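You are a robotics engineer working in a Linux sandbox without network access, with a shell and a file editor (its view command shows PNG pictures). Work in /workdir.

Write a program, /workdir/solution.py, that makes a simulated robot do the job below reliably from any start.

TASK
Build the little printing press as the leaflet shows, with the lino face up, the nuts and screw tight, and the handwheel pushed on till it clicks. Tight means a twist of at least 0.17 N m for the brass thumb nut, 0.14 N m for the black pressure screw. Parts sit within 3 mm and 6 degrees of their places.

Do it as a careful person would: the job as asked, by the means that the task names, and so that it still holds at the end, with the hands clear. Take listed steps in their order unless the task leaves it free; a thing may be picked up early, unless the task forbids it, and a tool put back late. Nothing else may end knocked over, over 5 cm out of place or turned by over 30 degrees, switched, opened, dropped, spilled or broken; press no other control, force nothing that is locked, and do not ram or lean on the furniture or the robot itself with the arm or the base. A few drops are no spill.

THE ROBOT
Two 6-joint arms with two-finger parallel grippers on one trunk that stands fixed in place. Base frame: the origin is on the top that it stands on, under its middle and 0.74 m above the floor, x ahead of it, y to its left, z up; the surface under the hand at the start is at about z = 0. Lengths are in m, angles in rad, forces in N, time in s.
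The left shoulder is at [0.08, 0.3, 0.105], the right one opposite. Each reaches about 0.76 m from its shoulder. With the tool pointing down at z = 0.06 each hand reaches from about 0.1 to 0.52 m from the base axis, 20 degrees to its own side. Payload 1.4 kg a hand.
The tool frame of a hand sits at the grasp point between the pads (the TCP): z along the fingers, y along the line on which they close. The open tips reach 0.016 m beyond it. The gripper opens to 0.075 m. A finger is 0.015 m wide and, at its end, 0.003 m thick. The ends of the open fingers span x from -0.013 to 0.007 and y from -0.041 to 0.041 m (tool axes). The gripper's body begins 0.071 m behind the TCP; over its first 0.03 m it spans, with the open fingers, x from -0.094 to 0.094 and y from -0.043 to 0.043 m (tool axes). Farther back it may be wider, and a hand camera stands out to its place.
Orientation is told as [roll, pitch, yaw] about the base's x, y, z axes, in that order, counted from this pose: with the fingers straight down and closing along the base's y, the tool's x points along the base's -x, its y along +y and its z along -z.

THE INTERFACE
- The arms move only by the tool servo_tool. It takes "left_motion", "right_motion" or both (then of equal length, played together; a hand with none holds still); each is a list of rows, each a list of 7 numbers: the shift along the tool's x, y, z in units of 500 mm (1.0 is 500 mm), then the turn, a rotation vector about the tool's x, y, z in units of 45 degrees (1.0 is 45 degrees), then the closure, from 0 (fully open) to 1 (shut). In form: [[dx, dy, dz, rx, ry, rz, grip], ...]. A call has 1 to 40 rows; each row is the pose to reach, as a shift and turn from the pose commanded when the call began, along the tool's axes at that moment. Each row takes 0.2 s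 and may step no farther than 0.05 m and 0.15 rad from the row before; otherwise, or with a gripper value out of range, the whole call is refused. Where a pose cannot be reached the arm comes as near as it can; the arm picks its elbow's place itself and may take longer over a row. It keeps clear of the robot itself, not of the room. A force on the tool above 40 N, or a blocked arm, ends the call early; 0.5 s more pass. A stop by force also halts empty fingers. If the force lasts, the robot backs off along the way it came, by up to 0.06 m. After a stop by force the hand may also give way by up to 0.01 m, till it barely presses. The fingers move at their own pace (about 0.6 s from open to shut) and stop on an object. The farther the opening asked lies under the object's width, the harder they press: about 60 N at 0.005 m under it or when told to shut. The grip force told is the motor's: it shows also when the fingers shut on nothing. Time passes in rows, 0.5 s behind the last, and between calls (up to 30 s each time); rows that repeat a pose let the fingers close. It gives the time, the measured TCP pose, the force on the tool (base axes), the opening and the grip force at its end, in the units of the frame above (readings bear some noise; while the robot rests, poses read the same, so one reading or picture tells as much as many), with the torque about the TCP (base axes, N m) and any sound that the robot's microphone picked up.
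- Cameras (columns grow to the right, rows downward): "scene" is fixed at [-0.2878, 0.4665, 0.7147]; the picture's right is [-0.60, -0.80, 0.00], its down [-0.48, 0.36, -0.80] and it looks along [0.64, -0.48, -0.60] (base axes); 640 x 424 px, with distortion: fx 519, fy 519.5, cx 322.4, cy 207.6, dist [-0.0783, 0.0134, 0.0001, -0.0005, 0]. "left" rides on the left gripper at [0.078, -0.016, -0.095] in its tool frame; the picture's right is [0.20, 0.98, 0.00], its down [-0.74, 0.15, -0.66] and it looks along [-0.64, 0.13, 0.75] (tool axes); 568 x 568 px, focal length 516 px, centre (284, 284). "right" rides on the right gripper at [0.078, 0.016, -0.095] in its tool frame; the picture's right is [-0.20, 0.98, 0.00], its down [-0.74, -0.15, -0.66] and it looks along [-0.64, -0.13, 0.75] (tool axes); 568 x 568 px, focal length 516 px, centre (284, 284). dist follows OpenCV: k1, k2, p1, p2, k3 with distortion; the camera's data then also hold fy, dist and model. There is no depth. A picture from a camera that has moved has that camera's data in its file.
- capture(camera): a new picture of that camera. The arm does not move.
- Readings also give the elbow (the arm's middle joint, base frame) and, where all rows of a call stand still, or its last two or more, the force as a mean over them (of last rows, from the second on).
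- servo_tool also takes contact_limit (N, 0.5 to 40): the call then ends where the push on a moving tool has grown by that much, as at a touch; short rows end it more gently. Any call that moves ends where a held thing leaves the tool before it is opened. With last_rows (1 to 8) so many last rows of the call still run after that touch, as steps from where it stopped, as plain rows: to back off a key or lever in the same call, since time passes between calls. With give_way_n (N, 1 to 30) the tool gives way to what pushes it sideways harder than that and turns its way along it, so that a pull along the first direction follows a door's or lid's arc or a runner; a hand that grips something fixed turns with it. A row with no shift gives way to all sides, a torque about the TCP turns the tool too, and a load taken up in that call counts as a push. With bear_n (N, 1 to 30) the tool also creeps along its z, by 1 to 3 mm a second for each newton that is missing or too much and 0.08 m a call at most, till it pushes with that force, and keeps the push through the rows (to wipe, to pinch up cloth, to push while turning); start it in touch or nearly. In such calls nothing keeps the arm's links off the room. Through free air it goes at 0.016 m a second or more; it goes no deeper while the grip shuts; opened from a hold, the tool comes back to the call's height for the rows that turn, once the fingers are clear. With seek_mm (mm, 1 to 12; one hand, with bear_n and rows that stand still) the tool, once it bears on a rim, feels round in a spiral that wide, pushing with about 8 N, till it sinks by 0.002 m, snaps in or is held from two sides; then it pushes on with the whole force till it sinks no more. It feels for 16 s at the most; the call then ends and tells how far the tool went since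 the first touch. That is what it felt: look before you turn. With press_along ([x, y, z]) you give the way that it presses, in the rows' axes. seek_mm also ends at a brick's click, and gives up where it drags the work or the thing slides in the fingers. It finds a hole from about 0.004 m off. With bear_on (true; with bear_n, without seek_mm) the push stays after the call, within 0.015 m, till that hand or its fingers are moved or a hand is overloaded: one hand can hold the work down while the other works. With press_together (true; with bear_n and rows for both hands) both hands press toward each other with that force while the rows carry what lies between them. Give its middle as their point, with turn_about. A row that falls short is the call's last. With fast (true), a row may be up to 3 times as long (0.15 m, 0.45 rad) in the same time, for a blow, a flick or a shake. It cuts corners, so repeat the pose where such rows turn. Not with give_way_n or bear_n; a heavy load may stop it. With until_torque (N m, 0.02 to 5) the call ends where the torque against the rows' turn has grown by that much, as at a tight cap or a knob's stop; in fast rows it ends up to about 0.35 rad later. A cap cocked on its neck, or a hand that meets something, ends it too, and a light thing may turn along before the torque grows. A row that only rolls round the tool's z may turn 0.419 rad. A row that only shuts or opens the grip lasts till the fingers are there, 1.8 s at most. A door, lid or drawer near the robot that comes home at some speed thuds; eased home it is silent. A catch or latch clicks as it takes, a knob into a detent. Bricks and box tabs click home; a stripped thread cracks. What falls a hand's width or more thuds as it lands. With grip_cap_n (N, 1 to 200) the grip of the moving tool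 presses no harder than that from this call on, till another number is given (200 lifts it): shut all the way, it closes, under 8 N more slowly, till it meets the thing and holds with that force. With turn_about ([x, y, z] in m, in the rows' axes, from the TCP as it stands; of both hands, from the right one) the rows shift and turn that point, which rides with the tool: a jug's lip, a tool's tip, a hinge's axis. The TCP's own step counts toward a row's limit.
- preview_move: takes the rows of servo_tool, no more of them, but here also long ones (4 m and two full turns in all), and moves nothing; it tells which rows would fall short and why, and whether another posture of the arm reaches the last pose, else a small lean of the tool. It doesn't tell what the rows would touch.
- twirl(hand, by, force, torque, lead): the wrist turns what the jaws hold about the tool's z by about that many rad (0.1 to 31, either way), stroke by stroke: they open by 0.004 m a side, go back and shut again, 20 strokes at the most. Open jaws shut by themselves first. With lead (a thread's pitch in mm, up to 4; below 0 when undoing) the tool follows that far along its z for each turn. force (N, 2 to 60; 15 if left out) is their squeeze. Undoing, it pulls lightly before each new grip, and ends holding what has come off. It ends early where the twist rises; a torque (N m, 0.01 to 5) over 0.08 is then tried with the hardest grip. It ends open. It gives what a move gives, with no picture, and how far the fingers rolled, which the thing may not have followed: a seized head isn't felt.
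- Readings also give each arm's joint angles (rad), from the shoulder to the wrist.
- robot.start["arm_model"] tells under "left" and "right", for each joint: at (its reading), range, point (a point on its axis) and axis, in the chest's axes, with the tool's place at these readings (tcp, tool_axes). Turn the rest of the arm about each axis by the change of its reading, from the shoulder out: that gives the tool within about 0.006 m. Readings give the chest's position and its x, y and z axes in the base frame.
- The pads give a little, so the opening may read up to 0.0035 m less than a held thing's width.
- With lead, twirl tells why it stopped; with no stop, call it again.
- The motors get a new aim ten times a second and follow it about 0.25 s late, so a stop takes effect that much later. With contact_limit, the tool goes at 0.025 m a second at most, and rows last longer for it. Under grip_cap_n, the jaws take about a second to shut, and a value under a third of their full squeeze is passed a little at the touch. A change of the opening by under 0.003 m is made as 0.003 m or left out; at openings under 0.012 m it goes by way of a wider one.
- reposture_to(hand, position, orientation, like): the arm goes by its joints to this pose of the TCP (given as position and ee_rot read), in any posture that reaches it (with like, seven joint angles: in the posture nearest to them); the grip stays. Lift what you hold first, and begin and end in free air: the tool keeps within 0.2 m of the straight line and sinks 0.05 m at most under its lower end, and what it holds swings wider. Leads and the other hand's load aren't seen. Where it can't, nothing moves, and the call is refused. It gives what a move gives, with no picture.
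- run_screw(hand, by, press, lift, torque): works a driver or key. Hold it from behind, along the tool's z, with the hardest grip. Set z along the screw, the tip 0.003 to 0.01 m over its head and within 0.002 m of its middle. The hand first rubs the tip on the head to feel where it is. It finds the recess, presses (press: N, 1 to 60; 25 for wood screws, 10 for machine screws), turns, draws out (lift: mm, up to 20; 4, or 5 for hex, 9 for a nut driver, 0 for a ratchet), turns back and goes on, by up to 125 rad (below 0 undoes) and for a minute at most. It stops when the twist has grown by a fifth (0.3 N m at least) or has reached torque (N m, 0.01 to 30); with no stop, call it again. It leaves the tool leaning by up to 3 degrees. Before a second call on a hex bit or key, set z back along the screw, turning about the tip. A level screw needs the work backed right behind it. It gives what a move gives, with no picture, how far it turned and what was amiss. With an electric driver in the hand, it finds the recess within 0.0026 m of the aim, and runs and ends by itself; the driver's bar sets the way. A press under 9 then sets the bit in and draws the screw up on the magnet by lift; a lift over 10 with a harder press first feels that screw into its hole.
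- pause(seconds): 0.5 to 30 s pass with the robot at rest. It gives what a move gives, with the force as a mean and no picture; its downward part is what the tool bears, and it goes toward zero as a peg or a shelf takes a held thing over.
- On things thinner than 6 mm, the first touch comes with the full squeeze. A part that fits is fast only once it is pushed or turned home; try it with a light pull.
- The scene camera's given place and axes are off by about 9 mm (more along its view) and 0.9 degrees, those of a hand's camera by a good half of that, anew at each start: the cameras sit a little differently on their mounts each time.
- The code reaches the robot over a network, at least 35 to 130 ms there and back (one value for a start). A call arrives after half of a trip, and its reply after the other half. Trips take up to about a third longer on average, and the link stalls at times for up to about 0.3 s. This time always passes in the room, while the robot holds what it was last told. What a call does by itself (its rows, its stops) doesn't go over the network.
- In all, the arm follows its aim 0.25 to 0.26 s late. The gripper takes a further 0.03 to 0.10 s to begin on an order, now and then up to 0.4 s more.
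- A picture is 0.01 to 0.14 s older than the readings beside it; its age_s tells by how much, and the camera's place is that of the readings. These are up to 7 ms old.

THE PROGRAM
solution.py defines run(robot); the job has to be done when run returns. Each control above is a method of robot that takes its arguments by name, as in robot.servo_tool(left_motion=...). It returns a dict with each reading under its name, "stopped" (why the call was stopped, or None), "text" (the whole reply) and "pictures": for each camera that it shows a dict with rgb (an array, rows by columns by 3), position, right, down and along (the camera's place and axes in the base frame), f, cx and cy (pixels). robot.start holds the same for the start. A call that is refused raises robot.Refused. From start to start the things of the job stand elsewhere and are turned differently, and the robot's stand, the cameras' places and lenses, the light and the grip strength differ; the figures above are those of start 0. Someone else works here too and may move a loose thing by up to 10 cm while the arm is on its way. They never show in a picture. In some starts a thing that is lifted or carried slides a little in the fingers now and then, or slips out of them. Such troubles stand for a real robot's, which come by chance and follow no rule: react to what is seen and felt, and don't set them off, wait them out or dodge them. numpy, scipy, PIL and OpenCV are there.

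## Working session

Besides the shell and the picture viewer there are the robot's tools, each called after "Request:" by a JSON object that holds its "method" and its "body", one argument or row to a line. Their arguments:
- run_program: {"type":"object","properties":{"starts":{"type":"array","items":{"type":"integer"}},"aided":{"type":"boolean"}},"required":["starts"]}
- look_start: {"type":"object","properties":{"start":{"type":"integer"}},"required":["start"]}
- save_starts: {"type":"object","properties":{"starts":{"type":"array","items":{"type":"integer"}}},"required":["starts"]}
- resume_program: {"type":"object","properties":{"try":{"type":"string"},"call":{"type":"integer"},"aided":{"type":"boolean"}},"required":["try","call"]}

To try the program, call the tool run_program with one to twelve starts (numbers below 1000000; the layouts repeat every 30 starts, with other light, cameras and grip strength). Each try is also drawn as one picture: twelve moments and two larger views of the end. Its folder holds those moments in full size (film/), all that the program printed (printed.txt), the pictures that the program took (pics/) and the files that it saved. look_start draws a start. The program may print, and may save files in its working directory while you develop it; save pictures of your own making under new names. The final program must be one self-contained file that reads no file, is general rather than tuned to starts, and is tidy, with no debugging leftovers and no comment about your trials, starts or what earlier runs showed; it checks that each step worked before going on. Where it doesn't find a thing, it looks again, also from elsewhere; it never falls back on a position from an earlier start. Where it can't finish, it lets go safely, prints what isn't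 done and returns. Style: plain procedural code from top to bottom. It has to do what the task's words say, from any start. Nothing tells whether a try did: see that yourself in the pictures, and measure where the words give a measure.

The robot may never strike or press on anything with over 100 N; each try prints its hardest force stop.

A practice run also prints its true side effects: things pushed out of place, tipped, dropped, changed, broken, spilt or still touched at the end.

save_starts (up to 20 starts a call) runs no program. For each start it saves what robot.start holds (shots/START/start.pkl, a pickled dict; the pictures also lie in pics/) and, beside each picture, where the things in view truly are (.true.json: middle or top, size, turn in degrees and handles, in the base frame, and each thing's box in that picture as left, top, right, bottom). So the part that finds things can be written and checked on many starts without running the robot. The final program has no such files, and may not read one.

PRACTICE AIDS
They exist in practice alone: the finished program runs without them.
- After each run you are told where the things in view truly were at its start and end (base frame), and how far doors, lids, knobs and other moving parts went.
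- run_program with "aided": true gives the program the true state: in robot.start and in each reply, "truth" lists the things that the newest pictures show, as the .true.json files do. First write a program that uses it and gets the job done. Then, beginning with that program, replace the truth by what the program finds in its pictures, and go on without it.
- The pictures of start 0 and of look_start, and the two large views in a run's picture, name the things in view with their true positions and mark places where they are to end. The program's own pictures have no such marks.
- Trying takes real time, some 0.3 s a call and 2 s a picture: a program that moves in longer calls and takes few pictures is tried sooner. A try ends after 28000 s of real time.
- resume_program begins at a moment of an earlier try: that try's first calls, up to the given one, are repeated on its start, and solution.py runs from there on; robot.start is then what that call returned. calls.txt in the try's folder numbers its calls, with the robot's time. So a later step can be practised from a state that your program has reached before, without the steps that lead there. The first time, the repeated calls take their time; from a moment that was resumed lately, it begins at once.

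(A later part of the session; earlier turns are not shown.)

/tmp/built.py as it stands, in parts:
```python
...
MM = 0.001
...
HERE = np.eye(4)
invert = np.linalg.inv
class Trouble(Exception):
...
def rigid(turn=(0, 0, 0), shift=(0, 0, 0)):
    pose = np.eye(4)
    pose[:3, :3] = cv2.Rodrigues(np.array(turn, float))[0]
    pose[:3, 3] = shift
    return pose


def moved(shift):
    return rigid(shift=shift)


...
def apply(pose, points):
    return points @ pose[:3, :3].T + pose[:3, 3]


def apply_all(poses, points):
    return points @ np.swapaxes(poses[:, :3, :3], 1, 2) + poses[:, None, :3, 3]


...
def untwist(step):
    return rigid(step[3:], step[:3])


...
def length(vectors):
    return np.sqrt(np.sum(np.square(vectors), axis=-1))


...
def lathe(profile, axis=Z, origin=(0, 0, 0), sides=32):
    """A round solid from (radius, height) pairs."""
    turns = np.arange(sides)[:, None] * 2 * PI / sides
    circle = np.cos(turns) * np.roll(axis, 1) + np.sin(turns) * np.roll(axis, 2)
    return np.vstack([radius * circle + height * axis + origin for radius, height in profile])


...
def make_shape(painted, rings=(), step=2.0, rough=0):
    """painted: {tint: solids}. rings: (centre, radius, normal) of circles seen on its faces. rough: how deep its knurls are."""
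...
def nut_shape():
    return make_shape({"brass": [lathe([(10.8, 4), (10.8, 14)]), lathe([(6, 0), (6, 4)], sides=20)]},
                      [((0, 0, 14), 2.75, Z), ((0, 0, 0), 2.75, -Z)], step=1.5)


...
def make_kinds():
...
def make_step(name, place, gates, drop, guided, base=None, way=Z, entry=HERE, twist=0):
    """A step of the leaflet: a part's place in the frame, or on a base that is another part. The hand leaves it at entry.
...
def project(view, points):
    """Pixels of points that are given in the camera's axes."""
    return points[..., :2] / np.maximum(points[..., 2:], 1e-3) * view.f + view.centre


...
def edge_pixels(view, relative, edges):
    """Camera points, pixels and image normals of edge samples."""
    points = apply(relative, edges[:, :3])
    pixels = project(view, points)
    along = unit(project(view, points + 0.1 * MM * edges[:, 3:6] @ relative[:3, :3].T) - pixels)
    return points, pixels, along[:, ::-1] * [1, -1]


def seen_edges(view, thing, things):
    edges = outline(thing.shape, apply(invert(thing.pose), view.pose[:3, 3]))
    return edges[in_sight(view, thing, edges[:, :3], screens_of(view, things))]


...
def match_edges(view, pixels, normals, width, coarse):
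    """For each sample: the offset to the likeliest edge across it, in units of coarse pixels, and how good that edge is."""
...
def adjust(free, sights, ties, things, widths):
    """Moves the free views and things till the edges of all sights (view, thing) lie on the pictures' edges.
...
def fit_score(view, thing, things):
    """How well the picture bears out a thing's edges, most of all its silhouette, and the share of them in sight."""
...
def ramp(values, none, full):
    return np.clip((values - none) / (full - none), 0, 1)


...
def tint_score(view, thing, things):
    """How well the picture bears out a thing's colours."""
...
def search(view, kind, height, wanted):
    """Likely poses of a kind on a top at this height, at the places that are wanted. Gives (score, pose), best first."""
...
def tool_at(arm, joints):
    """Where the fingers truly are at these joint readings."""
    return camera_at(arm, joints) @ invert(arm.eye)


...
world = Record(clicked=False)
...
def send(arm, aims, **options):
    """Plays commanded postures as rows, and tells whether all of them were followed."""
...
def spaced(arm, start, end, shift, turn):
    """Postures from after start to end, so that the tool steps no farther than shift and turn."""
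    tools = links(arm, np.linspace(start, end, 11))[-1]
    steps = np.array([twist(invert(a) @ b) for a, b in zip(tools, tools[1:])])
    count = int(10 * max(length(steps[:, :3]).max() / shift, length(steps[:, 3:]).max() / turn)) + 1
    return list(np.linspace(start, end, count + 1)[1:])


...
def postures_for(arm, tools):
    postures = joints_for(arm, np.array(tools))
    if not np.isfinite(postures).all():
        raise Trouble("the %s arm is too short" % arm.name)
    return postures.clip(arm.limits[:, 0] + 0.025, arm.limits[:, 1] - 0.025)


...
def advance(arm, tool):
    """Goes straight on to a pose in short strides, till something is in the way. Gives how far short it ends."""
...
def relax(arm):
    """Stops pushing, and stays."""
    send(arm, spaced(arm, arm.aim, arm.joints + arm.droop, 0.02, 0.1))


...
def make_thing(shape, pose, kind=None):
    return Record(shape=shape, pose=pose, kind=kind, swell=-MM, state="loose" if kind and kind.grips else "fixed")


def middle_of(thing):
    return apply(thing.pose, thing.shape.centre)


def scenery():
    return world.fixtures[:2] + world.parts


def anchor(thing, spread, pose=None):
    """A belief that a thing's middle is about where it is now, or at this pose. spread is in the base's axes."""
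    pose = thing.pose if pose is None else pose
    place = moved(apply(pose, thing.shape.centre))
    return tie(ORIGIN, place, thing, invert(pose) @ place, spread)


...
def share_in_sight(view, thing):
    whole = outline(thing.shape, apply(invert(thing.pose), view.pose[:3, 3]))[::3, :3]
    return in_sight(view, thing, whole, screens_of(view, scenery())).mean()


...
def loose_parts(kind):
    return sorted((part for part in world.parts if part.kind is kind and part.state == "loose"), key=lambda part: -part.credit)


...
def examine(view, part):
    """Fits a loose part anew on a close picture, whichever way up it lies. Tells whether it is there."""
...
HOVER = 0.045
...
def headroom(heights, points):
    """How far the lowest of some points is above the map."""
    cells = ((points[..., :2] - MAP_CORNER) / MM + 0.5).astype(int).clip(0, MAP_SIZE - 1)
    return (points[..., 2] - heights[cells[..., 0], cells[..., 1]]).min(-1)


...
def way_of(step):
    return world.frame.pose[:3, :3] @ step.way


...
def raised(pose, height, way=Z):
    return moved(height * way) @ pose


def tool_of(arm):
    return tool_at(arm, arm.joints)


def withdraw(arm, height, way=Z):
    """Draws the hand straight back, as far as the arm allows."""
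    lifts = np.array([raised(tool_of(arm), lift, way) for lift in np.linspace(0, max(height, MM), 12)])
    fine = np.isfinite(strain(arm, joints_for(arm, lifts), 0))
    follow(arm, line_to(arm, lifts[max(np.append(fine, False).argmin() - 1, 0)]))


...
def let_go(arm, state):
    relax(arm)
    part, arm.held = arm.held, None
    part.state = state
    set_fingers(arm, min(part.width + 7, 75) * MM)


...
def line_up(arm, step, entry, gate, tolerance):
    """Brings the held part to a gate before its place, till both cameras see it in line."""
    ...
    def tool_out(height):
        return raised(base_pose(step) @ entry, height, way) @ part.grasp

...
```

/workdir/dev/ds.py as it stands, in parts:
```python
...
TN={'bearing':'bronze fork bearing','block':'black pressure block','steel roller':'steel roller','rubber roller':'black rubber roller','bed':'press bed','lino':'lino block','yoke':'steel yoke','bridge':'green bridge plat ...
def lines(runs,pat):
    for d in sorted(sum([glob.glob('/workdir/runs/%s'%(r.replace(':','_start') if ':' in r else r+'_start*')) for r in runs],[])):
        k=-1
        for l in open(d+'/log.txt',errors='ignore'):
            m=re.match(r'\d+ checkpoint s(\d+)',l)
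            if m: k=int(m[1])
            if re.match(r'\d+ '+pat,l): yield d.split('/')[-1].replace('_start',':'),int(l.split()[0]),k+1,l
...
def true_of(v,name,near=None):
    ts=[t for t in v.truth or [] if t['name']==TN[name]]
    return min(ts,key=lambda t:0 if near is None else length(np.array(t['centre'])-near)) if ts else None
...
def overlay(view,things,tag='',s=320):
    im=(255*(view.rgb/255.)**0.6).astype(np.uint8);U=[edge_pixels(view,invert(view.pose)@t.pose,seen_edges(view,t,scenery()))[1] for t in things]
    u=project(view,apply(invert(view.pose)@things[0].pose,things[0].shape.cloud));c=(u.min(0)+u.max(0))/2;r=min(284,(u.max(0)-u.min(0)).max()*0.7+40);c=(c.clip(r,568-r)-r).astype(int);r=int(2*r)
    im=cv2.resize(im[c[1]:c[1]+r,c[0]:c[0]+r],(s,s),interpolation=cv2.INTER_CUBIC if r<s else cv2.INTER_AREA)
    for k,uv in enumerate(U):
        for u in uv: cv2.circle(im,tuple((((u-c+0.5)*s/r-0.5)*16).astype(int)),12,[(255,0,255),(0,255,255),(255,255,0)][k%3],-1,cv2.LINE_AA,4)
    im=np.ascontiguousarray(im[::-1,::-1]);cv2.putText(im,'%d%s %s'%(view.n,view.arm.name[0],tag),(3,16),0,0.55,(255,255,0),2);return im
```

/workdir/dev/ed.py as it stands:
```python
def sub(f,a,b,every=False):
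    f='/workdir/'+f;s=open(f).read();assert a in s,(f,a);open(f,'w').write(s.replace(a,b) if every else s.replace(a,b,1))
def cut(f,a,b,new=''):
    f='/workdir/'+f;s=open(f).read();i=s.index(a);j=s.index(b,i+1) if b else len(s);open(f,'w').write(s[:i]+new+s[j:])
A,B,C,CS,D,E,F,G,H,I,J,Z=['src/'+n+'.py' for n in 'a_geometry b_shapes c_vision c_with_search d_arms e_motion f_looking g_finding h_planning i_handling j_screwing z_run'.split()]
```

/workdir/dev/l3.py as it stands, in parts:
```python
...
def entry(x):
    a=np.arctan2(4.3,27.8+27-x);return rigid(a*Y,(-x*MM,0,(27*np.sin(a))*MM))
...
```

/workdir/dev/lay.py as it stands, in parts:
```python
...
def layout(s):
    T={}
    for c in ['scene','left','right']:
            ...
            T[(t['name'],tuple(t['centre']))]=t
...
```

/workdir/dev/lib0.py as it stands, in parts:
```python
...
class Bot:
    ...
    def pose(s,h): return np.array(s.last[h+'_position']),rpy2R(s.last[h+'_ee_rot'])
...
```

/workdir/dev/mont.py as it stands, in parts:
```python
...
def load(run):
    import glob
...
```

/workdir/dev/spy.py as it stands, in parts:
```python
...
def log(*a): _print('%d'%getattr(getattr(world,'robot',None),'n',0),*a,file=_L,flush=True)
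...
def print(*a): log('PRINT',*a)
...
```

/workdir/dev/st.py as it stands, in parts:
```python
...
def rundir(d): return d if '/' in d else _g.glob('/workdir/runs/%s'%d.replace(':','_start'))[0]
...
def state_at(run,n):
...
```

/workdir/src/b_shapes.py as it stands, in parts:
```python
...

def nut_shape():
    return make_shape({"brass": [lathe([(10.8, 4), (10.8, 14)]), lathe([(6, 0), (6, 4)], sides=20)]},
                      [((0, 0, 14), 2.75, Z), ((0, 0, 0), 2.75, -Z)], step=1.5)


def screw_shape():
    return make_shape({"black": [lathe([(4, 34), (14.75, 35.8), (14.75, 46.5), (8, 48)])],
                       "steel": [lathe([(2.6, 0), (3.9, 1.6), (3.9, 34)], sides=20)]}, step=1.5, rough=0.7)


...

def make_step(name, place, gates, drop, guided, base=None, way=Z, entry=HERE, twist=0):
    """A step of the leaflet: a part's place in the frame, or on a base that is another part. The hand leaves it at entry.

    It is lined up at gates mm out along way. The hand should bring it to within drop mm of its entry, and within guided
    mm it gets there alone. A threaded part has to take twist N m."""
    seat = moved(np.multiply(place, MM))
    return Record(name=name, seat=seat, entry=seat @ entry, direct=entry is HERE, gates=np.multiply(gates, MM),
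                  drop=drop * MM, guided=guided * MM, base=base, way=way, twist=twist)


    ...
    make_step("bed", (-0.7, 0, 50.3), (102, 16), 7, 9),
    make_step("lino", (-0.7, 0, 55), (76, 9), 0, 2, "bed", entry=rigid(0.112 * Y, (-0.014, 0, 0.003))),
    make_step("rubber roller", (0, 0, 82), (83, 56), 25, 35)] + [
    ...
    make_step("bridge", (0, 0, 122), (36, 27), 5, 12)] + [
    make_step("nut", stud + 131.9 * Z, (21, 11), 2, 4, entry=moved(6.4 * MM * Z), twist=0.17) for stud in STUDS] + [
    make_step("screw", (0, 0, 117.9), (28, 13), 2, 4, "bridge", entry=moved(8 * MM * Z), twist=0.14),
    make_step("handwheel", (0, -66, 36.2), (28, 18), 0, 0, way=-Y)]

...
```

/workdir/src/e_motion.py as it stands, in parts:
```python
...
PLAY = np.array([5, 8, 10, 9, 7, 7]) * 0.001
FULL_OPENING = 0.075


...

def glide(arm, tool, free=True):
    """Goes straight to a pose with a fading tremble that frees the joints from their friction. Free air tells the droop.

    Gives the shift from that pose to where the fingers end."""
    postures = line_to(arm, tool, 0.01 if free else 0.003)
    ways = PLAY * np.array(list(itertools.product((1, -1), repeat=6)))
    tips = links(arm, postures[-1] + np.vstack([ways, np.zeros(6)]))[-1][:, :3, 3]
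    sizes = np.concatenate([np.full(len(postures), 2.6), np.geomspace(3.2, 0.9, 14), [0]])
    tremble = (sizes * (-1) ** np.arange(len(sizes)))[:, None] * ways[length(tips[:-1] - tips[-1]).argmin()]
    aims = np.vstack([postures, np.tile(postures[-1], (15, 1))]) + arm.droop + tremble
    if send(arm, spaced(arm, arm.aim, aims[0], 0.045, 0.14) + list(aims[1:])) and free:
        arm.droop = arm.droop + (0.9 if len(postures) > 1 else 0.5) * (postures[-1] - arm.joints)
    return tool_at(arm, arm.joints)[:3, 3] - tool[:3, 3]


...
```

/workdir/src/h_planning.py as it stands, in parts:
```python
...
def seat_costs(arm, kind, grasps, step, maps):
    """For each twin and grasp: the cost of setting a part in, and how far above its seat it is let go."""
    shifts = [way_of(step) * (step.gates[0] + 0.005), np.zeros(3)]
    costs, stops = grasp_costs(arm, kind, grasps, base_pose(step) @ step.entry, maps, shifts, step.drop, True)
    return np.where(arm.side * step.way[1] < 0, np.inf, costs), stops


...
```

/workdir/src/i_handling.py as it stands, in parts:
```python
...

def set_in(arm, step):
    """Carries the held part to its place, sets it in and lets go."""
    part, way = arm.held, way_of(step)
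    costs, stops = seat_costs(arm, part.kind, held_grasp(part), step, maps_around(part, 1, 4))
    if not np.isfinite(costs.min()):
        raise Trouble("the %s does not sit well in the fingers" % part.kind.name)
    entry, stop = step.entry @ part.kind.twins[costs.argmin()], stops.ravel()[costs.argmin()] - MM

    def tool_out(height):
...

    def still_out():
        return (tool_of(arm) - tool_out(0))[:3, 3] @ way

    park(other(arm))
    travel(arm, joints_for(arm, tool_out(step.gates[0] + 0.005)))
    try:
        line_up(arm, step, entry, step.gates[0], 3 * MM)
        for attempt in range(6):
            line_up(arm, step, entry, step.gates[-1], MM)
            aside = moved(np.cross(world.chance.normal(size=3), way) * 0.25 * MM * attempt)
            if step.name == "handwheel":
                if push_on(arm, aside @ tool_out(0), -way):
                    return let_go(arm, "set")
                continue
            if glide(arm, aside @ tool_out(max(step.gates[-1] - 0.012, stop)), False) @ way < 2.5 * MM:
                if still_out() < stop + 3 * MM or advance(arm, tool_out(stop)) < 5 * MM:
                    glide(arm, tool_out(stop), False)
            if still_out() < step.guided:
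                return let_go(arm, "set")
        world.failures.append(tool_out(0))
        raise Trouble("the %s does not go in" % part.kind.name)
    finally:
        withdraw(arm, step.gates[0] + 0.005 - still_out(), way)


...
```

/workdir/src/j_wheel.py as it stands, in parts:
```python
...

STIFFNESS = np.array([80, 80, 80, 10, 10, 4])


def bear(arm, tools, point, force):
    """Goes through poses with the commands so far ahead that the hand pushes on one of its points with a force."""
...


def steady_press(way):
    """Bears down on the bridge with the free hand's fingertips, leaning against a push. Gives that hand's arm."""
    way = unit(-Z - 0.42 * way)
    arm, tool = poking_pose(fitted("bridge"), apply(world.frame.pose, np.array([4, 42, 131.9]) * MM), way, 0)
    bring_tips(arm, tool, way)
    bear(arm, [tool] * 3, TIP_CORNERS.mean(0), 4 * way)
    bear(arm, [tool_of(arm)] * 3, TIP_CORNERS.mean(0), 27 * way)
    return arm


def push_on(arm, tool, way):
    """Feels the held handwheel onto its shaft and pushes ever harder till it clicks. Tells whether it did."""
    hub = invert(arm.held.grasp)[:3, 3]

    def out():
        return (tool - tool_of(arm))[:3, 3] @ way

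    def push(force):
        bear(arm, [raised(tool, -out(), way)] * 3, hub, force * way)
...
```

```bash
cd /workdir/dev; python - <<'EOF'
from ed import *
JW='src/j_wheel.py'
# steps with a rim
sub(B,'''def make_step(name, place, gates, drop, guided, base=None, way=Z, entry=HERE, twist=0):''','''def make_step(name, place, gates, drop, guided, base=None, way=Z, entry=HERE, rim=0, twist=0):''')
sub(B,'''mm it gets there alone. A threaded part has to take twist N m."""''','''mm it gets there alone. A close fit begins rim mm before the entry. A threaded part has to take twist N m."""''')
sub(B,'''base=base, way=way, twist=twist)''','''base=base, way=way, rim=rim * MM, twist=twist)''')
sub(B,'''(76, 9), 0, 2, "bed", entry=rigid(0.112 * Y, (-0.014, 0, 0.003))),''','''(76, 9), 0, 3, "bed", entry=rigid(0.127 * Y, (-0.021, 0, 0.0035))),''')
sub(B,'''(21, 11), 2, 4, entry=moved(6.4 * MM * Z), twist=0.17)''','''(21, 11), 2, 4.4, entry=moved(6.4 * MM * Z), rim=7.9, twist=0.17)''')
sub(B,'''(28, 13), 2, 4, "bridge", entry=moved(8 * MM * Z), twist=0.14),''','''(28, 13), 2, 5.5, "bridge", entry=moved(8 * MM * Z), rim=10, twist=0.14),''')
sub(B,'''(28, 18), 0, 0, way=-Y)]''','''(28, 16), 0, 6.5, way=-Y, rim=11)]''')
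sub(H,'''maps, shifts, step.drop, True)''','''maps, shifts, step.drop + 2 * MM * bool(arm.held), True)''')
# glide with a push
sub(E,'''FULL_OPENING = 0.075
''','''STIFFNESS = np.array([80, 80, 80, 10, 10, 4])
FULL_OPENING = 0.075
''')
sub(E,'''def glide(arm, tool, free=True):
    """Goes straight to a pose with a fading tremble that frees the joints from their friction. Free air tells the droop.

    Gives the shift from that pose to where the fingers end."""''','''def lead_for(arm, point, force):
    """How far the joints' commands have to lead for the hand to push on one of its points with a force."""
    places = apply_all(tool_at(arm, arm.joints + 1e-4 * np.eye(7)[:, :6]), point[None])[:, 0]
    return (places[:6] - places[6]) / 1e-4 @ force / STIFFNESS


def glide(arm, tool, free=True, lead=0):
    """Goes straight to a pose with a fading tremble that frees the joints from their friction, and then takes up a lead.

    Free air tells the droop. Gives the shift from that pose to where the fingers end."""''')
sub(E,'''    aims = np.vstack([postures, np.tile(postures[-1], (15, 1))]) + arm.droop + tremble''','''    aims = np.vstack([postures, postures[-1] + lead * ramp(np.arange(15), 1, 9)[:, None]]) + arm.droop + tremble''')
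cut(JW,'STIFFNESS =','def steady_press','''def bear(arm, tool, point, force):
    """Holds a pose with the commands so far ahead that the hand pushes on one of its points with a force."""
    aim = postures_for(arm, [tool])[0] + arm.droop + lead_for(arm, point, force)
    send(arm, spaced(arm, arm.aim, aim, 0.004, 0.03) + [aim] * 2)


''')
sub(JW,'bear(arm, [tool] * 3,','bear(arm, tool,');sub(JW,'bear(arm, [tool_of(arm)] * 3,','bear(arm, tool_of(arm),')
cut(JW,'def push_on',None,'''def push_on(arm, way):
    """Pushes the held handwheel along its shaft ever harder till it clicks. Tells whether it did."""
    hub, start = invert(arm.held.grasp)[:3, 3], tool_of(arm)

    def push(force):
        bear(arm, raised(start, (tool_of(arm) - start)[:3, 3] @ way, way), hub, force * way)

    helper = steady_press(way)
    try:
        for force in range(6, 37, 3):
            push(force)
            if world.clicked:
                break
        push(0)
    finally:
        relax(helper)
        withdraw(helper, HOVER)
    return world.clicked
''')
cut(I,'        for attempt in range(6):\n            line_up(arm, step, entry, step.gates[-1], MM)','        world.failures.append(tool_out(0))','''        for attempt in range(4 if step.rim else 6):
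            line_up(arm, step, entry, step.gates[-1], (1.7 if step.rim else 1) * MM)
            world.clicked = False
            home = tap_in(arm, step, tool_out(0)) if step.rim else lower_in(arm, step, tool_out(0), stop, 0.25 * MM * attempt)
            if home and (step.name != "handwheel" or push_on(arm, -way)):
                return let_go(arm, "set")
''')
sub(I,'''def set_in(arm, step):''','''def lower_in(arm, step, tool, stop, scatter):
    """Lowers the held part toward a pose, up to stop before it. Tells whether it got far enough."""
    way = way_of(step)
    aside = moved(np.cross(world.chance.normal(size=3), way) * scatter)
    if glide(arm, aside @ raised(tool, max(step.gates[-1] - 0.012, stop), way), False) @ way < 2.5 * MM:
        if (tool_of(arm) - tool)[:3, 3] @ way < stop + 3 * MM or advance(arm, raised(tool, stop, way)) < 5 * MM:
            glide(arm, raised(tool, stop, way), False)
    return (tool_of(arm) - tool)[:3, 3] @ way < step.guided


def tap_in(arm, step, tool):
    """Taps on the rim with the held part, each time at the likeliest spot that is left. Tells whether it sank in."""
    way, hub = way_of(step), invert(arm.held.grasp)[:3, 3]
    spots = np.cross(world.chance.normal(0, 1.5 * MM, (400, 3)), way)
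    chances, drift = np.exp(-0.5 * (length(spots) / (1.2 * MM)) ** 2), np.zeros(3)
    for _ in range(6):
        spot = spots[chances.argmax()]
        glide(arm, raised(moved(spot - drift) @ tool, step.rim + 3.5 * MM, way))
        glide(arm, raised(moved(spot - drift) @ tool, step.rim - 1.5 * MM, way), False, lead_for(arm, hub, -3.5 * way))
        miss = apply(tool_of(arm), hub) - apply(tool, hub)
        landed = miss - way * (miss @ way)
        log('tap', spot * 1000, miss * 1000)
        if length(landed) > 4.5 * MM:
            break
        if miss @ way < step.guided:
            glide(arm, moved(landed) @ tool, False, lead_for(arm, hub, -1.5 * way))
            log('sunk', (apply(tool_of(arm), hub) - apply(tool, hub)) * 1000)
            return True
        drift += 0.4 * (landed - spot)
        chances *= 1 - 0.6 * np.exp(-(length(spots - landed) / MM) ** 2)
    return False


def set_in(arm, step):''')
EOF
export OMP_NUM_THREADS=1 OPENBLAS_NUM_THREADS=1; cat > eb.py <<'EOF'
# examine benchmark: python eb.py runs kinds part/parts
from ds import *
import time
kinds=sys.argv[2].split(',');a,b=map(int,sys.argv[3].split('/'));seen={}
for k,(run,n,s,l) in enumerate(x for x in lines(sys.argv[1].split(','),'examine') if any(x[3].split(' ',2)[2].startswith(q) for q in kinds)):
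    if k%b!=a: continue
    name=next(q for q in kinds if l.split(' ',2)[2].startswith(q));v=state_at(run,n);part=loose_parts(world.kinds[name])[0]
    examine(v,part);c=middle_of(part);t=true_of(v,name,c);d=length(np.array(t['centre'])-c)*1000 if t else 999
    tilt=np.degrees(np.arccos(part.pose[2,2].clip(-1,1)));f=fit_score(v,part,scenery())
    print(name,run,n,'%.2f'%part.credit,'%.2f/%.2f/%.2f'%(*f,tint_score(v,part,scenery())),'d %.0f'%d,'tilt %.0f %s'%(tilt,t['tilt'] if t else '-'),flush=True)
EOF
(python eb.py 027,028 nut,screw,block,bearing,bridge,lino 0/2 > /tmp/e0.txt &  python eb.py 027,028 nut,screw,block,bearing,bridge,lino 1/2 > /tmp/e1.txt; wait) 2>&1 | tail -5; cat /tmp/e0.txt /tmp/e1.txt | wc -l
```

```text
331
```

```bash
cd /workdir/dev; cat > ea.py <<'EOF'
import sys,numpy as np,collections
R=[l.split() for f in('/tmp/e0.txt','/tmp/e1.txt') for l in open(f)]
D=collections.defaultdict(list)
for r in R:
    c,d=float(r[3]),float(r[6]);t=float(r[8]);tt=float(r[9]) if r[9]!='-' else 0
    cls='none' if c==0 else 'false' if d>25 else 'wrongup' if abs(t-tt)>25 else 'ok'
    if c==0: cls='none-there' if d<25 else 'none-absent'
    D[r[0],cls].append((c,r))
for k in sorted(D):
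    v=sorted(D[k],key=lambda x:x[0]);c=np.array([x[0] for x in v])
    print(k,len(v),np.percentile(c,[0,10,25,50,100]).round(2) if k[1]=='ok' else ' '.join('%s:%s(%.2f%s)'%(x[1][1],x[1][2],x[0],' %s/%s'%(x[1][8],x[1][9]) if k[1]=='wrongup' else '') for x in v[-9:]) if k[1]!='none-absent' else '')
    if k[1]=='ok': print('     low:',' '.join('%s:%s(%.2f %s)'%(x[1][1],x[1][2],x[0],x[1][4]) for x in v[:4] if x[0]<1.2))
EOF
python ea.py
```

```text
('bearing', 'ok') 29 [1.28 1.32 1.34 1.38 1.43]
     low: 
('block', 'false') 1 027:16:469(1.00)
('block', 'none-absent') 2 
('block', 'ok') 27 [1.23 1.3  1.33 1.38 1.42]
     low: 
('bridge', 'ok') 17 [1.47 1.49 1.52 1.52 1.54]
     low: 
('lino', 'false') 1 027:8:318(0.99)
('lino', 'none-absent') 1 
('lino', 'ok') 38 [1.3  1.36 1.39 1.44 1.49]
     low: 
('nut', 'false') 8 028:8:353(0.87) 027:0:723(1.09) 028:8:355(1.11) 027:0:721(1.15) 028:3:325(1.24) 028:3:329(1.31) 028:3:313(1.35) 027:0:478(1.36)
('nut', 'none-absent') 15 
('nut', 'none-there') 12 028:3:408(0.00) 028:3:418(0.00) 028:8:224(0.00) 028:8:232(0.00) 028:8:292(0.00) 028:8:314(0.00) 028:24:201(0.00) 028:3:406(0.00) 028:3:415(0.00)
('nut', 'ok') 79 [0.93 1.2  1.26 1.32 1.38]
     low: 028:8:301(0.93 0.76/1.00/0.67) 028:20:224(1.04 0.73/0.82/0.76) 028:8:333(1.11 0.73/1.00/0.88) 028:8:324(1.14 0.75/1.00/0.93)
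('nut', 'wrongup') 6 027:17:852(1.18 49/90) 028:8:290(1.18 148/90) 028:8:327(1.24 31/90) 028:11:351(1.28 3/180) 028:24:303(1.29 70/146) 027:8:846(1.31 39/0)
('screw', 'false') 1 027:17:1262(0.93)
('screw', 'none-absent') 3 
('screw', 'none-there') 6 027:17:1349(0.00) 027:17:1360(0.00) 027:29:943(0.00) 027:29:1222(0.00) 027:29:1052(0.00) 027:29:1060(0.00)
('screw', 'ok') 81 [1.13 1.22 1.26 1.32 1.42]
     low: 027:2:1355(1.13 0.80/0.94/0.87) 027:29:932(1.14 0.82/1.00/0.50) 027:2:1155(1.15 0.71/0.94/0.92) 027:8:1182(1.16 0.81/1.00/0.55)
('screw', 'wrongup') 4 027:8:1204(0.81 152/90) 027:29:1275(0.87 37/90) 027:8:1192(1.08 63/90) 027:17:1211(1.14 147/90)
```

```bash
cd /workdir/dev; export OMP_NUM_THREADS=1 OPENBLAS_NUM_THREADS=1; cat > ev.py <<'EOF'
# python ev.py cols kind run:start:n ...   re-run examine and draw
from ds import *
ims=[]
for a in sys.argv[2:]:
    if ':' not in a: name=a;continue
    run,n=a.rsplit(':',1);v=state_at(run,int(n));part=loose_parts(world.kinds[name])[0];g=middle_of(part);examine(v,part);t=true_of(v,name,middle_of(part))
    ims.append(overlay(v,[part],'%.2f %s'%(part.credit,t['tilt'] if t else '-'),220));print(a,(g*1000).round(),(middle_of(part)*1000).round(),t and (np.array(t['centre'])*1000).round(),'%.2f/%.2f/%.2f'%(*fit_score(v,part,scenery()),tint_score(v,part,scenery())))
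c=int(sys.argv[1]);ims+=[ims[0]*0]*(-len(ims)%c)
cv2.imwrite('/workdir/pics/a.png',np.vstack([np.hstack(ims[i:i+c]) for i in range(0,len(ims),c)])[...,::-1])
EOF
grep none /dev/null; awk '$1=="nut" && $4==0 && $7<25{printf "%s:%s ",$2,$3}' /tmp/e0.txt /tmp/e1.txt; echo; python ev.py 6 nut 028:3:313 028:3:329 027:0:478 028:3:408 028:8:224 028:8:292 028:24:201 027:17:852 028:8:290 028:8:327 028:11:351 028:24:303 027:8:846 028:20:224 screw 027:17:1349 027:29:943 027:29:1052 027:17:1211
```

```text
028:17:214 028:24:204 028:3:323 028:3:408 028:3:418 028:8:224 028:8:232 028:8:292 028:8:314 028:24:201 028:3:406 028:3:415 
028:3:313 [ 485. -458.   19.] [ 496. -450.   16.] [ 520. -461.    7.] 0.94/1.00/0.94
028:3:329 [ 502. -441.   14.] [ 496. -449.   13.] [ 520. -461.    7.] 0.94/0.73/0.99
027:0:478 [ 414. -535.   16.] [ 415. -534.   10.] [ 440. -522.    7.] 0.96/1.00/0.96
028:3:408 [ 243. -154.    7.] [ 243. -154.    7.] [ 242. -161.   17.] 0.21/0.78/0.00
028:8:224 [ 304. -432.   19.] [ 304. -432.   19.] [ 312. -428.   13.] 0.00/0.00/0.00
028:8:292 [108.  92.  10.] [108.  92.  10.] [110.  76.  11.] 0.00/0.00/0.00
028:24:201 [310. -38. 184.] [310. -38. 184.] [303. -19. 175.] 0.30/1.00/0.32
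027:17:852 [227. -78.  18.] [229. -71.  16.] [233. -70.  17.] 0.74/1.00/0.96
028:8:290 [ 236. -148.   20.] [ 232. -144.   25.] [ 242. -147.   17.] 0.81/1.00/0.95
028:8:327 [ 235. -160.   18.] [ 236. -155.   19.] [ 244. -159.   17.] 0.84/1.00/0.93
028:11:351 [ 282. -180.   14.] [ 291. -176.    8.] [ 273. -185.   13.] 0.94/1.00/0.89
028:24:303 [ 201. -140.    8.] [ 207. -138.   12.] [ 205. -137.   12.] 0.91/1.00/0.96
027:8:846 [ 242. -164.    8.] [ 241. -161.   15.] [ 249. -162.   13.] 0.91/1.00/0.93
028:20:224 [ 359. -520.   17.] [ 373. -512.   19.] [ 373. -523.    7.] 0.78/0.72/0.71
027:17:1349 [238. -62.  18.] [240. -60.  24.] [246. -58.  21.] 0.87/1.00/0.50
027:29:943 [ 251. -113.   20.] [ 258. -106.   19.] [ 245. -112.   21.] 0.74/1.00/0.92
027:29:1052 [ 253. -115.   22.] [ 229. -112.   22.] [ 243. -106.   21.] 0.72/0.93/0.73
027:17:1211 [ 521. -104.   15.] [515. -94.  28.] [526. -95.  15.] 0.79/1.00/0.59
```

View /workdir/pics/a.png

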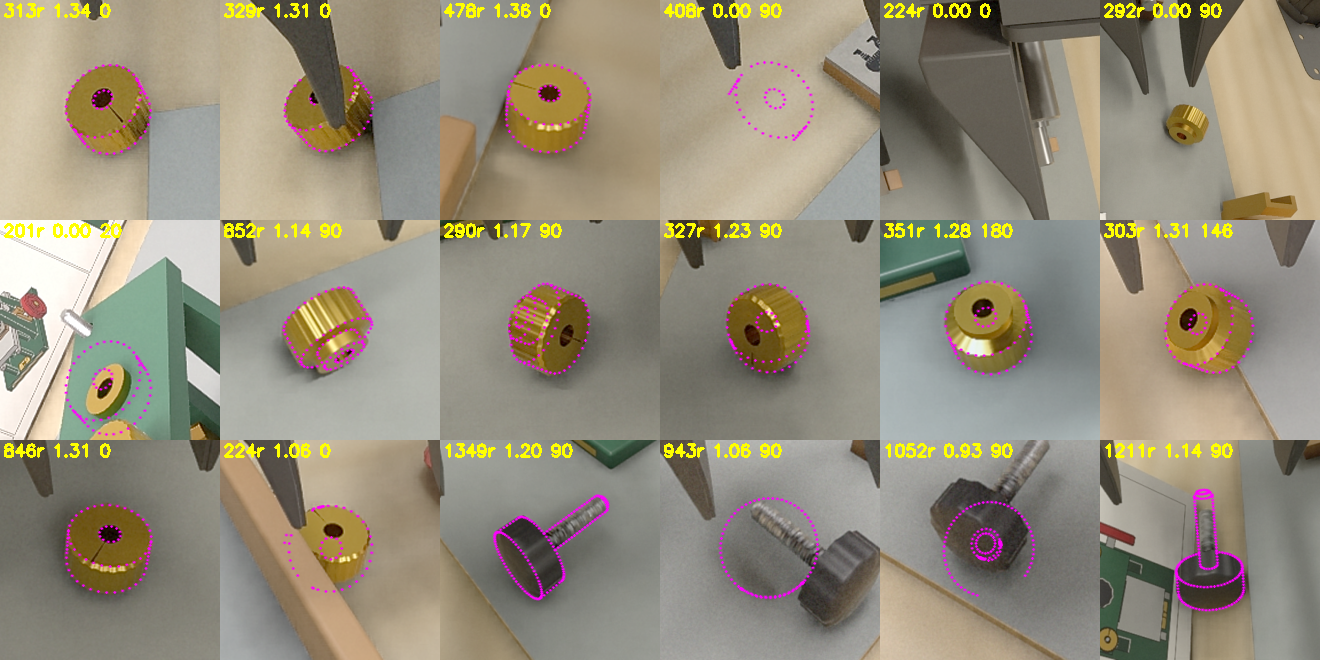

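```bash
cd /workdir/dev; cat sfit.py; cat > z1.py <<'EOF'
from ds import *
ims=[]
for a in sys.argv[1:]:
    run,n=a.rsplit(':',1);v=state_at(run,int(n));part=loose_parts(world.kinds['nut'])[0];examine(v,part);t=true_of(v,'nut',middle_of(part))
    u=project(v,apply(invert(v.pose),middle_of(part))).astype(int);im=(255*(v.rgb/255.)**0.7).astype(np.uint8)[u[1]-45:u[1]+45,u[0]-45:u[0]+45];ims.append(cv2.resize(im,(330,330),interpolation=cv2.INTER_CUBIC)[::-1,::-1])
print(t)
cv2.imwrite('/workdir/pics/a.png',np.hstack(ims)[...,::-1])
EOF
python z1.py 028:11:351 027:17:852 028:8:290 027:8:846
```

```text
from ds import *
V=[]
for run,n,k,l in lines(['027'],'(examine screw|refit True)'):
    if k!=12: continue
    v=state_at(run,n);t=true_of(v,'screw')
    if t is None or t['tilt']<80: continue
    p=make_thing(world.kinds['screw'].shape,logged_pose(l),world.kinds['screw'])
    if length(middle_of(p)-t['centre'])<0.012 and share_in_sight(v,p)>0.8: V.append((v,p.pose,t,run,n))
V=V[::max(1,len(V)//24)];print(len(V),flush=True)
def shape(q,rough):
    r,z0,z1,zu,rt,rs,rc,zc=q
    return make_shape({"black":[lathe([(4,zu),(r,z0),(r,z1),(rt,48)])],"steel":[lathe([(rc,0),(rs,zc),(rs,zu)],sides=20)]},step=1.5,rough=rough)
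def ev(sh,keep=False):
    o=[]
    for i,(v,P,t,run,n) in enumerate(V):
        p=make_thing(sh,P);b=anchor(p,(10,10,10,10,10,10));adjust([p],[(v,p)],[b],[],(4,3,2,2,1.5,1.5,1,1))
        o.append((fit_score(v,p,[])[0],np.degrees(np.arcsin(p.pose[2,2])),(middle_of(p)-t['centre'])@v.pose[:3,2]*1000))
        if keep: V[i]=(v,p.pose,t,run,n)
    o=np.array(o);return o[:,0].mean(),o[:,0].min(),np.sqrt((o[:,1]**2).mean()),o[:,2].mean(),o[:,2].std()
if __name__=='__main__':
    print('old',np.round(ev(world.kinds['screw'].shape),3))
    q=np.array([14.5,35.8,46,34,6,3.7,2.9,1.2])
    for rough in (0,0.5,0.7,1): print(rough,np.round(ev(shape(q,rough),True),3),flush=True)
    best=ev(shape(q,.5),True)[0]
    for it in range(3):
        for i,d in enumerate([.25,.5,.5,.7,2,.2,.3,.4]):
            for s in (1,-1):
                w=q.copy();w[i]+=s*d;e=ev(shape(w,.5))[0]
                if e>best+.001: best,q=e,w;break
        print(q,np.round(ev(shape(q,.5),True),3),flush=True)
    for rough in (0,0.5,0.7,1): print(rough,np.round(ev(shape(q,rough)),3),flush=True)
{'name': 'brass thumb nut', 'centre': [0.249, -0.162, 0.013], 'size': [0.022, 0.022, 0.014], 'yaw': -162.0, 'tilt': 0, 'foot_top_z': [0.006, 0.02]}
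```

View /workdir/pics/a.png

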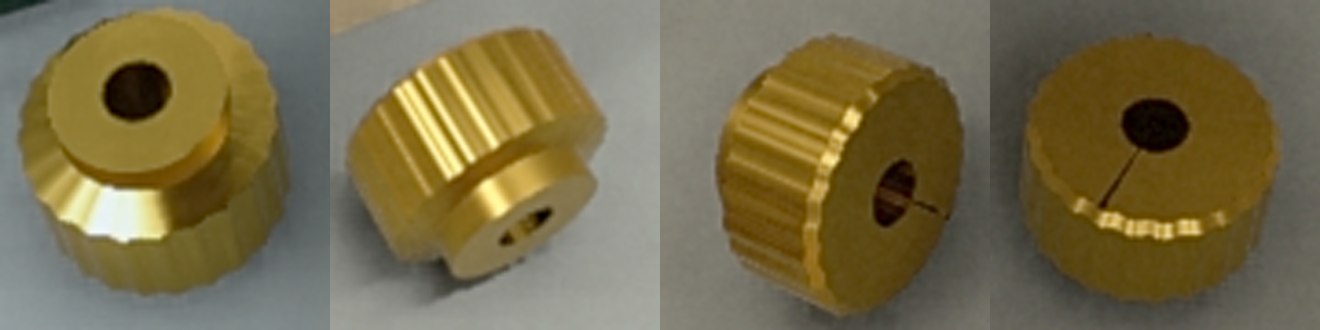

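```bash
cd /workdir/dev; export OMP_NUM_THREADS=1 OPENBLAS_NUM_THREADS=1; cat > nfit.py <<'EOF'
from ds import *
def shape(q,rough):
    r,z0,z1,rt,rc,zc,rh=q
    return make_shape({"brass":[lathe([(rc,zc),(r,z0),(r,z1),(rt,14)]),lathe([(rc,0),(rc,zc)],sides=24)]},[((0,0,14),rh,Z),((0,0,0),rh,-Z)],step=1.5,rough=rough)
q=np.array([10.8,4.8,13.4,10.2,6.8,3,2.7]);V=[];cnt={}
for run,n,k,l in lines(['027','028'],'examine nut'):
    v=state_at(run,n);K=world.kinds['nut'];K.shape=sh0=getattr(world,'sh0',None) or shape(q,0);world.sh0=sh0;p=loose_parts(K)[0];p.shape=sh0;t=true_of(v,'nut',middle_of(p))
    if t is None or length(middle_of(p)-t['centre'])>0.025 or cnt.get(t['tilt']>45,0)>=14: continue
    if not examine(v,p) or share_in_sight(v,p)<0.9: continue
    ok=abs(np.degrees(np.arccos(p.pose[2,2]))-t['tilt'])<12
    if not ok: print('wrong',run,n,t['tilt'],'%.2f'%p.credit);continue
    cnt[t['tilt']>45]=cnt.get(t['tilt']>45,0)+1;V.append((v,p.pose,t,run,n))
print(cnt,flush=True)
def ev(sh,keep=False):
    o=[]
    for i,(v,P,t,run,n) in enumerate(V):
        p=make_thing(sh,P);b=anchor(p,(10,10,10,10,10,10));adjust([p],[(v,p)],[b],[],(3,2,2,1.5,1.5,1,1))
        e=seen_edges(v,p,[]);pts,px,nr=edge_pixels(v,invert(v.pose)@p.pose,e);m,w=match_edges(v,px,nr,2,1)
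        o.append((np.mean(np.minimum(w/.6,1)*np.exp(-(m/.9)**2)),fit_score(v,p,[])[0],np.degrees(np.arccos(p.pose[2,2].clip(-1,1)))-t['tilt'],(middle_of(p)-t['centre'])@v.pose[:3,2]*1000))
        if keep: V[i]=(v,p.pose,t,run,n)
    o=np.array(o);return o[:,0].mean(),o[:,1].mean(),o[:,1].min(),np.sqrt((o[:,2]**2).mean()),o[:,3].mean(),o[:,3].std()
print('old',np.round(ev(nut_shape()),3))
best=ev(shape(q,0),True)[0]
for it in range(4):
    for i,d in enumerate([.15,.3,.25,.2,.15,.3,.1]):
        for s in (1,-1):
            w=q.copy();w[i]+=s*d;e=ev(shape(w,0))[0]
            if e>best+.001: best,q=e,w;break
    print(q,np.round(ev(shape(q,0),True),3),flush=True);best=ev(shape(q,0))[0]
for rough in (0,0.5,0.7): print(rough,np.round(ev(shape(q,rough)),3),flush=True)
EOF
python nfit.py
```

```text
wrong 028:11 351 180 1.23
wrong 028:24 303 146 1.25
{False: 14, True: 14}
old [ 0.719  0.876  0.72   3.265 -0.143  7.434]
[10.95  4.5  13.15 10.2   6.95  3.    2.7 ] [ 0.731  0.89   0.731  1.41  -0.826  7.053]
[10.95  4.2  13.15 10.2   7.1   3.    2.7 ] [ 0.754  0.914  0.731  1.365 -0.291  6.999]
[10.95  3.9  13.15 10.2   7.1   3.    2.7 ] [0.767 0.92  0.762 1.086 0.313 7.011]
[10.95  3.9  13.15 10.2   7.25  3.    2.7 ] [0.775 0.918 0.775 1.027 0.371 6.909]
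0 [0.77  0.915 0.786 1.031 0.323 6.948]
0.5 [0.753 0.912 0.76  1.229 0.99  7.182]
0.7 [0.734 0.913 0.76  1.232 1.308 7.027]
```

```bash
cd /workdir/dev; export OMP_NUM_THREADS=1 OPENBLAS_NUM_THREADS=1; python - <<'EOF'
from ed import *
cut(B,'def nut_shape','def screw_shape','''def nut_shape():
    return make_shape({"brass": [lathe([(7.2, 3), (10.95, 4), (10.95, 13.15), (10.2, 14)]), lathe([(7.2, 0), (7.2, 3)], sides=24)]},
                      [((0, 0, 14), 2.7, Z), ((0, 0, 0), 2.7, -Z)], step=1.5)


''')
EOF
cat > e2.py <<'EOF'
from ds import *
import ds,st
ims=[]
for a in sys.argv[2:]:
    if ':' not in a: name=a;continue
    run,n=a.rsplit(':',1);v=state_at(run,int(n));part=loose_parts(world.kinds[name])[0];t=true_of(v,name,middle_of(part));print(a,t['centre'],t['tilt'])
    c0=credit;k=[0]
    def cr(view,p,s,sh):
        r=c0(view,p,s,sh);k[0]+=1;pts=apply(p.pose,p.shape.hull_points)
        if k[0]<=int(sys.argv[1]): ims.append(overlay(v,[p],'%.2f'%r,200))
        print('   %.2f  %.2f/%.2f/%.2f'%(r,s,sh,tint_score(view,p,scenery())),(middle_of(p)*1000).round(),'tilt %.0f'%np.degrees(np.arccos(p.pose[2,2])),'gr %.0f fl %.0f'%(headroom(world.ground,pts)*1000,headroom(world.floor,pts)*1000));return r
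    examine.__globals__['credit']=cr;examine(v,part);examine.__globals__['credit']=c0
c=int(sys.argv[1]);ims+=[ims[0]*0]*(-len(ims)%c)
cv2.imwrite('/workdir/pics/a.png',np.vstack([np.hstack(ims[i:i+c]) for i in range(0,len(ims),c)])[...,::-1])
EOF
python e2.py 4 nut 028:11:351 028:3:313 screw 027:29:943 027:29:1052
```

```text
028:11:351 [0.273, -0.185, 0.013] 180
   1.11  0.77/0.97/0.91 [ 291. -176.    8.] tilt 6 gr -5 fl -5
   1.20  0.85/1.00/0.91 [ 291. -176.    9.] tilt 2 gr -4 fl -4
   1.26  0.89/1.00/0.88 [ 291. -176.   12.] tilt 178 gr -1 fl -1
   0.00  0.60/1.00/0.89 [ 286. -177.   14.] tilt 94 gr -3 fl -3
   1.05  0.70/1.00/0.80 [ 288. -176.   15.] tilt 39 gr -0 fl -0
   1.20  0.84/1.00/0.92 [ 291. -176.    8.] tilt 2 gr -4 fl -4
   1.26  0.89/1.00/0.88 [ 291. -176.   12.] tilt 178 gr -1 fl -1
   0.00  0.63/0.94/0.87 [ 290. -175.   13.] tilt 90 gr -4 fl -4
   1.10  0.73/1.00/0.87 [ 287. -176.   15.] tilt 30 gr -0 fl -0
028:3:313 [0.52, -0.461, 0.007] 0
   0.00  0.53/1.00/0.72 [ 495. -443.   19.] tilt 47 gr 4 fl 4
   1.29  0.90/1.00/0.92 [ 496. -450.   17.] tilt 3 gr 4 fl 4
   1.09  0.74/1.00/0.94 [ 496. -450.   19.] tilt 178 gr 7 fl 7
   1.09  0.71/1.00/0.92 [ 495. -450.   20.] tilt 74 gr 4 fl 4
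   0.00  0.66/1.00/0.92 [ 494. -448.   22.] tilt 37 gr 7 fl 7
   1.31  0.93/1.00/0.92 [ 496. -450.   16.] tilt 3 gr 4 fl 4
   1.08  0.76/1.00/0.96 [ 493. -446.   25.] tilt 151 gr 9 fl 9
   1.21  0.82/1.00/0.93 [ 496. -451.   18.] tilt 72 gr 2 fl 2
   1.29  0.91/1.00/0.92 [ 496. -450.   17.] tilt 3 gr 4 fl 5
027:29:943 [0.245, -0.112, 0.021] 90
   0.00  0.85/1.00/0.47 [ 249. -113.   24.] tilt 88 gr 3 fl 3
   0.00  0.87/1.00/0.43 [ 250. -114.   23.] tilt 88 gr 2 fl 3
   0.00  0.65/0.78/0.96 [253. -91.  12.] tilt 12 gr -18 fl -18
   0.00  0.63/1.00/0.91 [ 258. -105.   28.] tilt 176 gr -3 fl -3
   0.00  0.87/1.00/0.48 [ 250. -114.   23.] tilt 88 gr 2 fl 2
   1.06  0.74/1.00/0.92 [ 258. -106.   19.] tilt 31 gr -9 fl -9
   0.00  0.57/0.88/0.90 [ 260. -102.   28.] tilt 161 gr -4 fl -4
027:29:1052 [0.243, -0.106, 0.021] 90
   0.00  0.95/1.00/0.48 [ 249. -107.   25.] tilt 88 gr 4 fl 4
   0.00  0.95/1.00/0.48 [ 249. -106.   25.] tilt 88 gr 4 fl 4
   0.00  0.51/0.73/0.94 [ 241. -125.    9.] tilt 12 gr -22 fl -22
   0.00  0.54/0.83/0.94 [ 241. -123.   23.] tilt 177 gr -8 fl -8
   0.00  0.95/1.00/0.48 [ 249. -106.   25.] tilt 88 gr 4 fl 4
   0.00  0.61/0.95/0.77 [ 224. -111.   20.] tilt 15 gr -10 fl -10
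   0.00  0.61/0.90/0.65 [ 234. -111.   24.] tilt 146 gr -9 fl -9
```

View /workdir/pics/a.png

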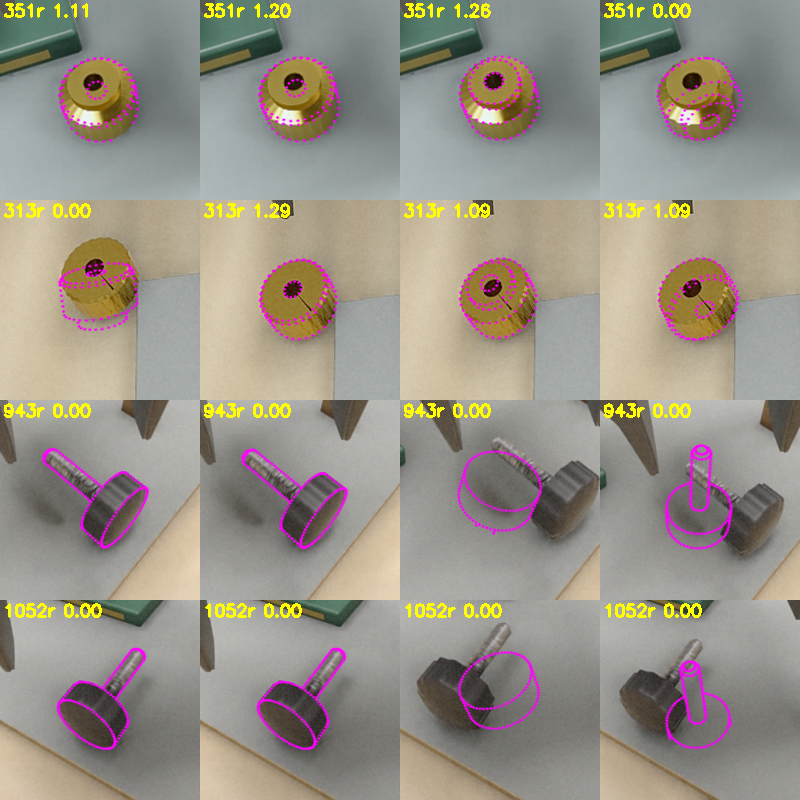

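```bash
cd /workdir/dev; export OMP_NUM_THREADS=1 OPENBLAS_NUM_THREADS=1; cat > c5.py <<'EOF'
from ds import *
import collections
R=collections.defaultdict(list);K=make_kinds()
for run,n,k,l in lines(['027'],'examine'):
    name=next(q for q in K if l.split(' ',2)[2].startswith(q));cr=float(l.split(name)[1].split()[0])
    if cr<1.25: continue
    d=pickle.load(open(f'{rundir(run)}/v/{n:04d}.pkl','rb'));F=d['frame'];w=np.array(list(map(float,re.search(r'\[([^]]*)\]',l)[1].split())))
    c=apply(untwist(np.r_[w[:3]*MM,np.radians(w[3:])]),K[name].shape.centre)
    L=pickle.load(open(rundir(run)+'/ck_cal.pkl','rb'));tf=[t for t in pickle.load(open(f'/workdir/shots/{int(run.split(":")[1])%30}/start.pkl','rb')).get('truth',[]) if 0]
    from lay import layout
    TF=layout(int(run.split(':')[1]))[0];ts=[np.array(t['centre'])-[TF[0],TF[1],.006] for t in d['truth'] if t['name']==TN[name]]
    if not ts: continue
    t=min(ts,key=lambda t:length(t-c));e=(c-t)*1000
    if length(e)<45: R[d['arm'],int(np.round(t[1]/0.13))].append(e)
for k in sorted(R):
    e=np.array(R[k]);print(k,len(e),'mean',e.mean(0).round(1),'rms',np.sqrt((e**2).mean(0)).round(1),'max',np.abs(e).max(0).round())
EOF
python c5.py
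```

```text
('left', 0) 3 mean [-2.2 -0.7  1.4] rms [2.5 1.7 1.6] max [3. 2. 2.]
('left', 1) 43 mean [-1.5 -0.1  0.1] rms [2.2 1.9 1.9] max [5. 6. 5.]
('left', 2) 38 mean [-1.8  1.3 -0.1] rms [2.3 2.1 1.9] max [4. 5. 5.]
('left', 3) 7 mean [-3.3  1.4 -0.4] rms [3.7 1.7 1.4] max [5. 3. 2.]
('right', -3) 15 mean [-2.2 -2.5 -1.1] rms [2.5 3.1 2.2] max [4. 6. 6.]
('right', -2) 30 mean [-0.8 -2.1 -0.8] rms [1.8 2.6 2.2] max [3. 5. 5.]
('right', -1) 37 mean [-1.3 -0.1  0.5] rms [2.5 1.4 2.1] max [9. 3. 7.]
('right', 0) 15 mean [-1.4  0.9  0.8] rms [2.  1.8 1.6] max [4. 4. 3.]
('right', 1) 17 mean [-0.4  4.9  1.1] rms [0.7 5.2 2. ] max [2. 7. 6.]
```

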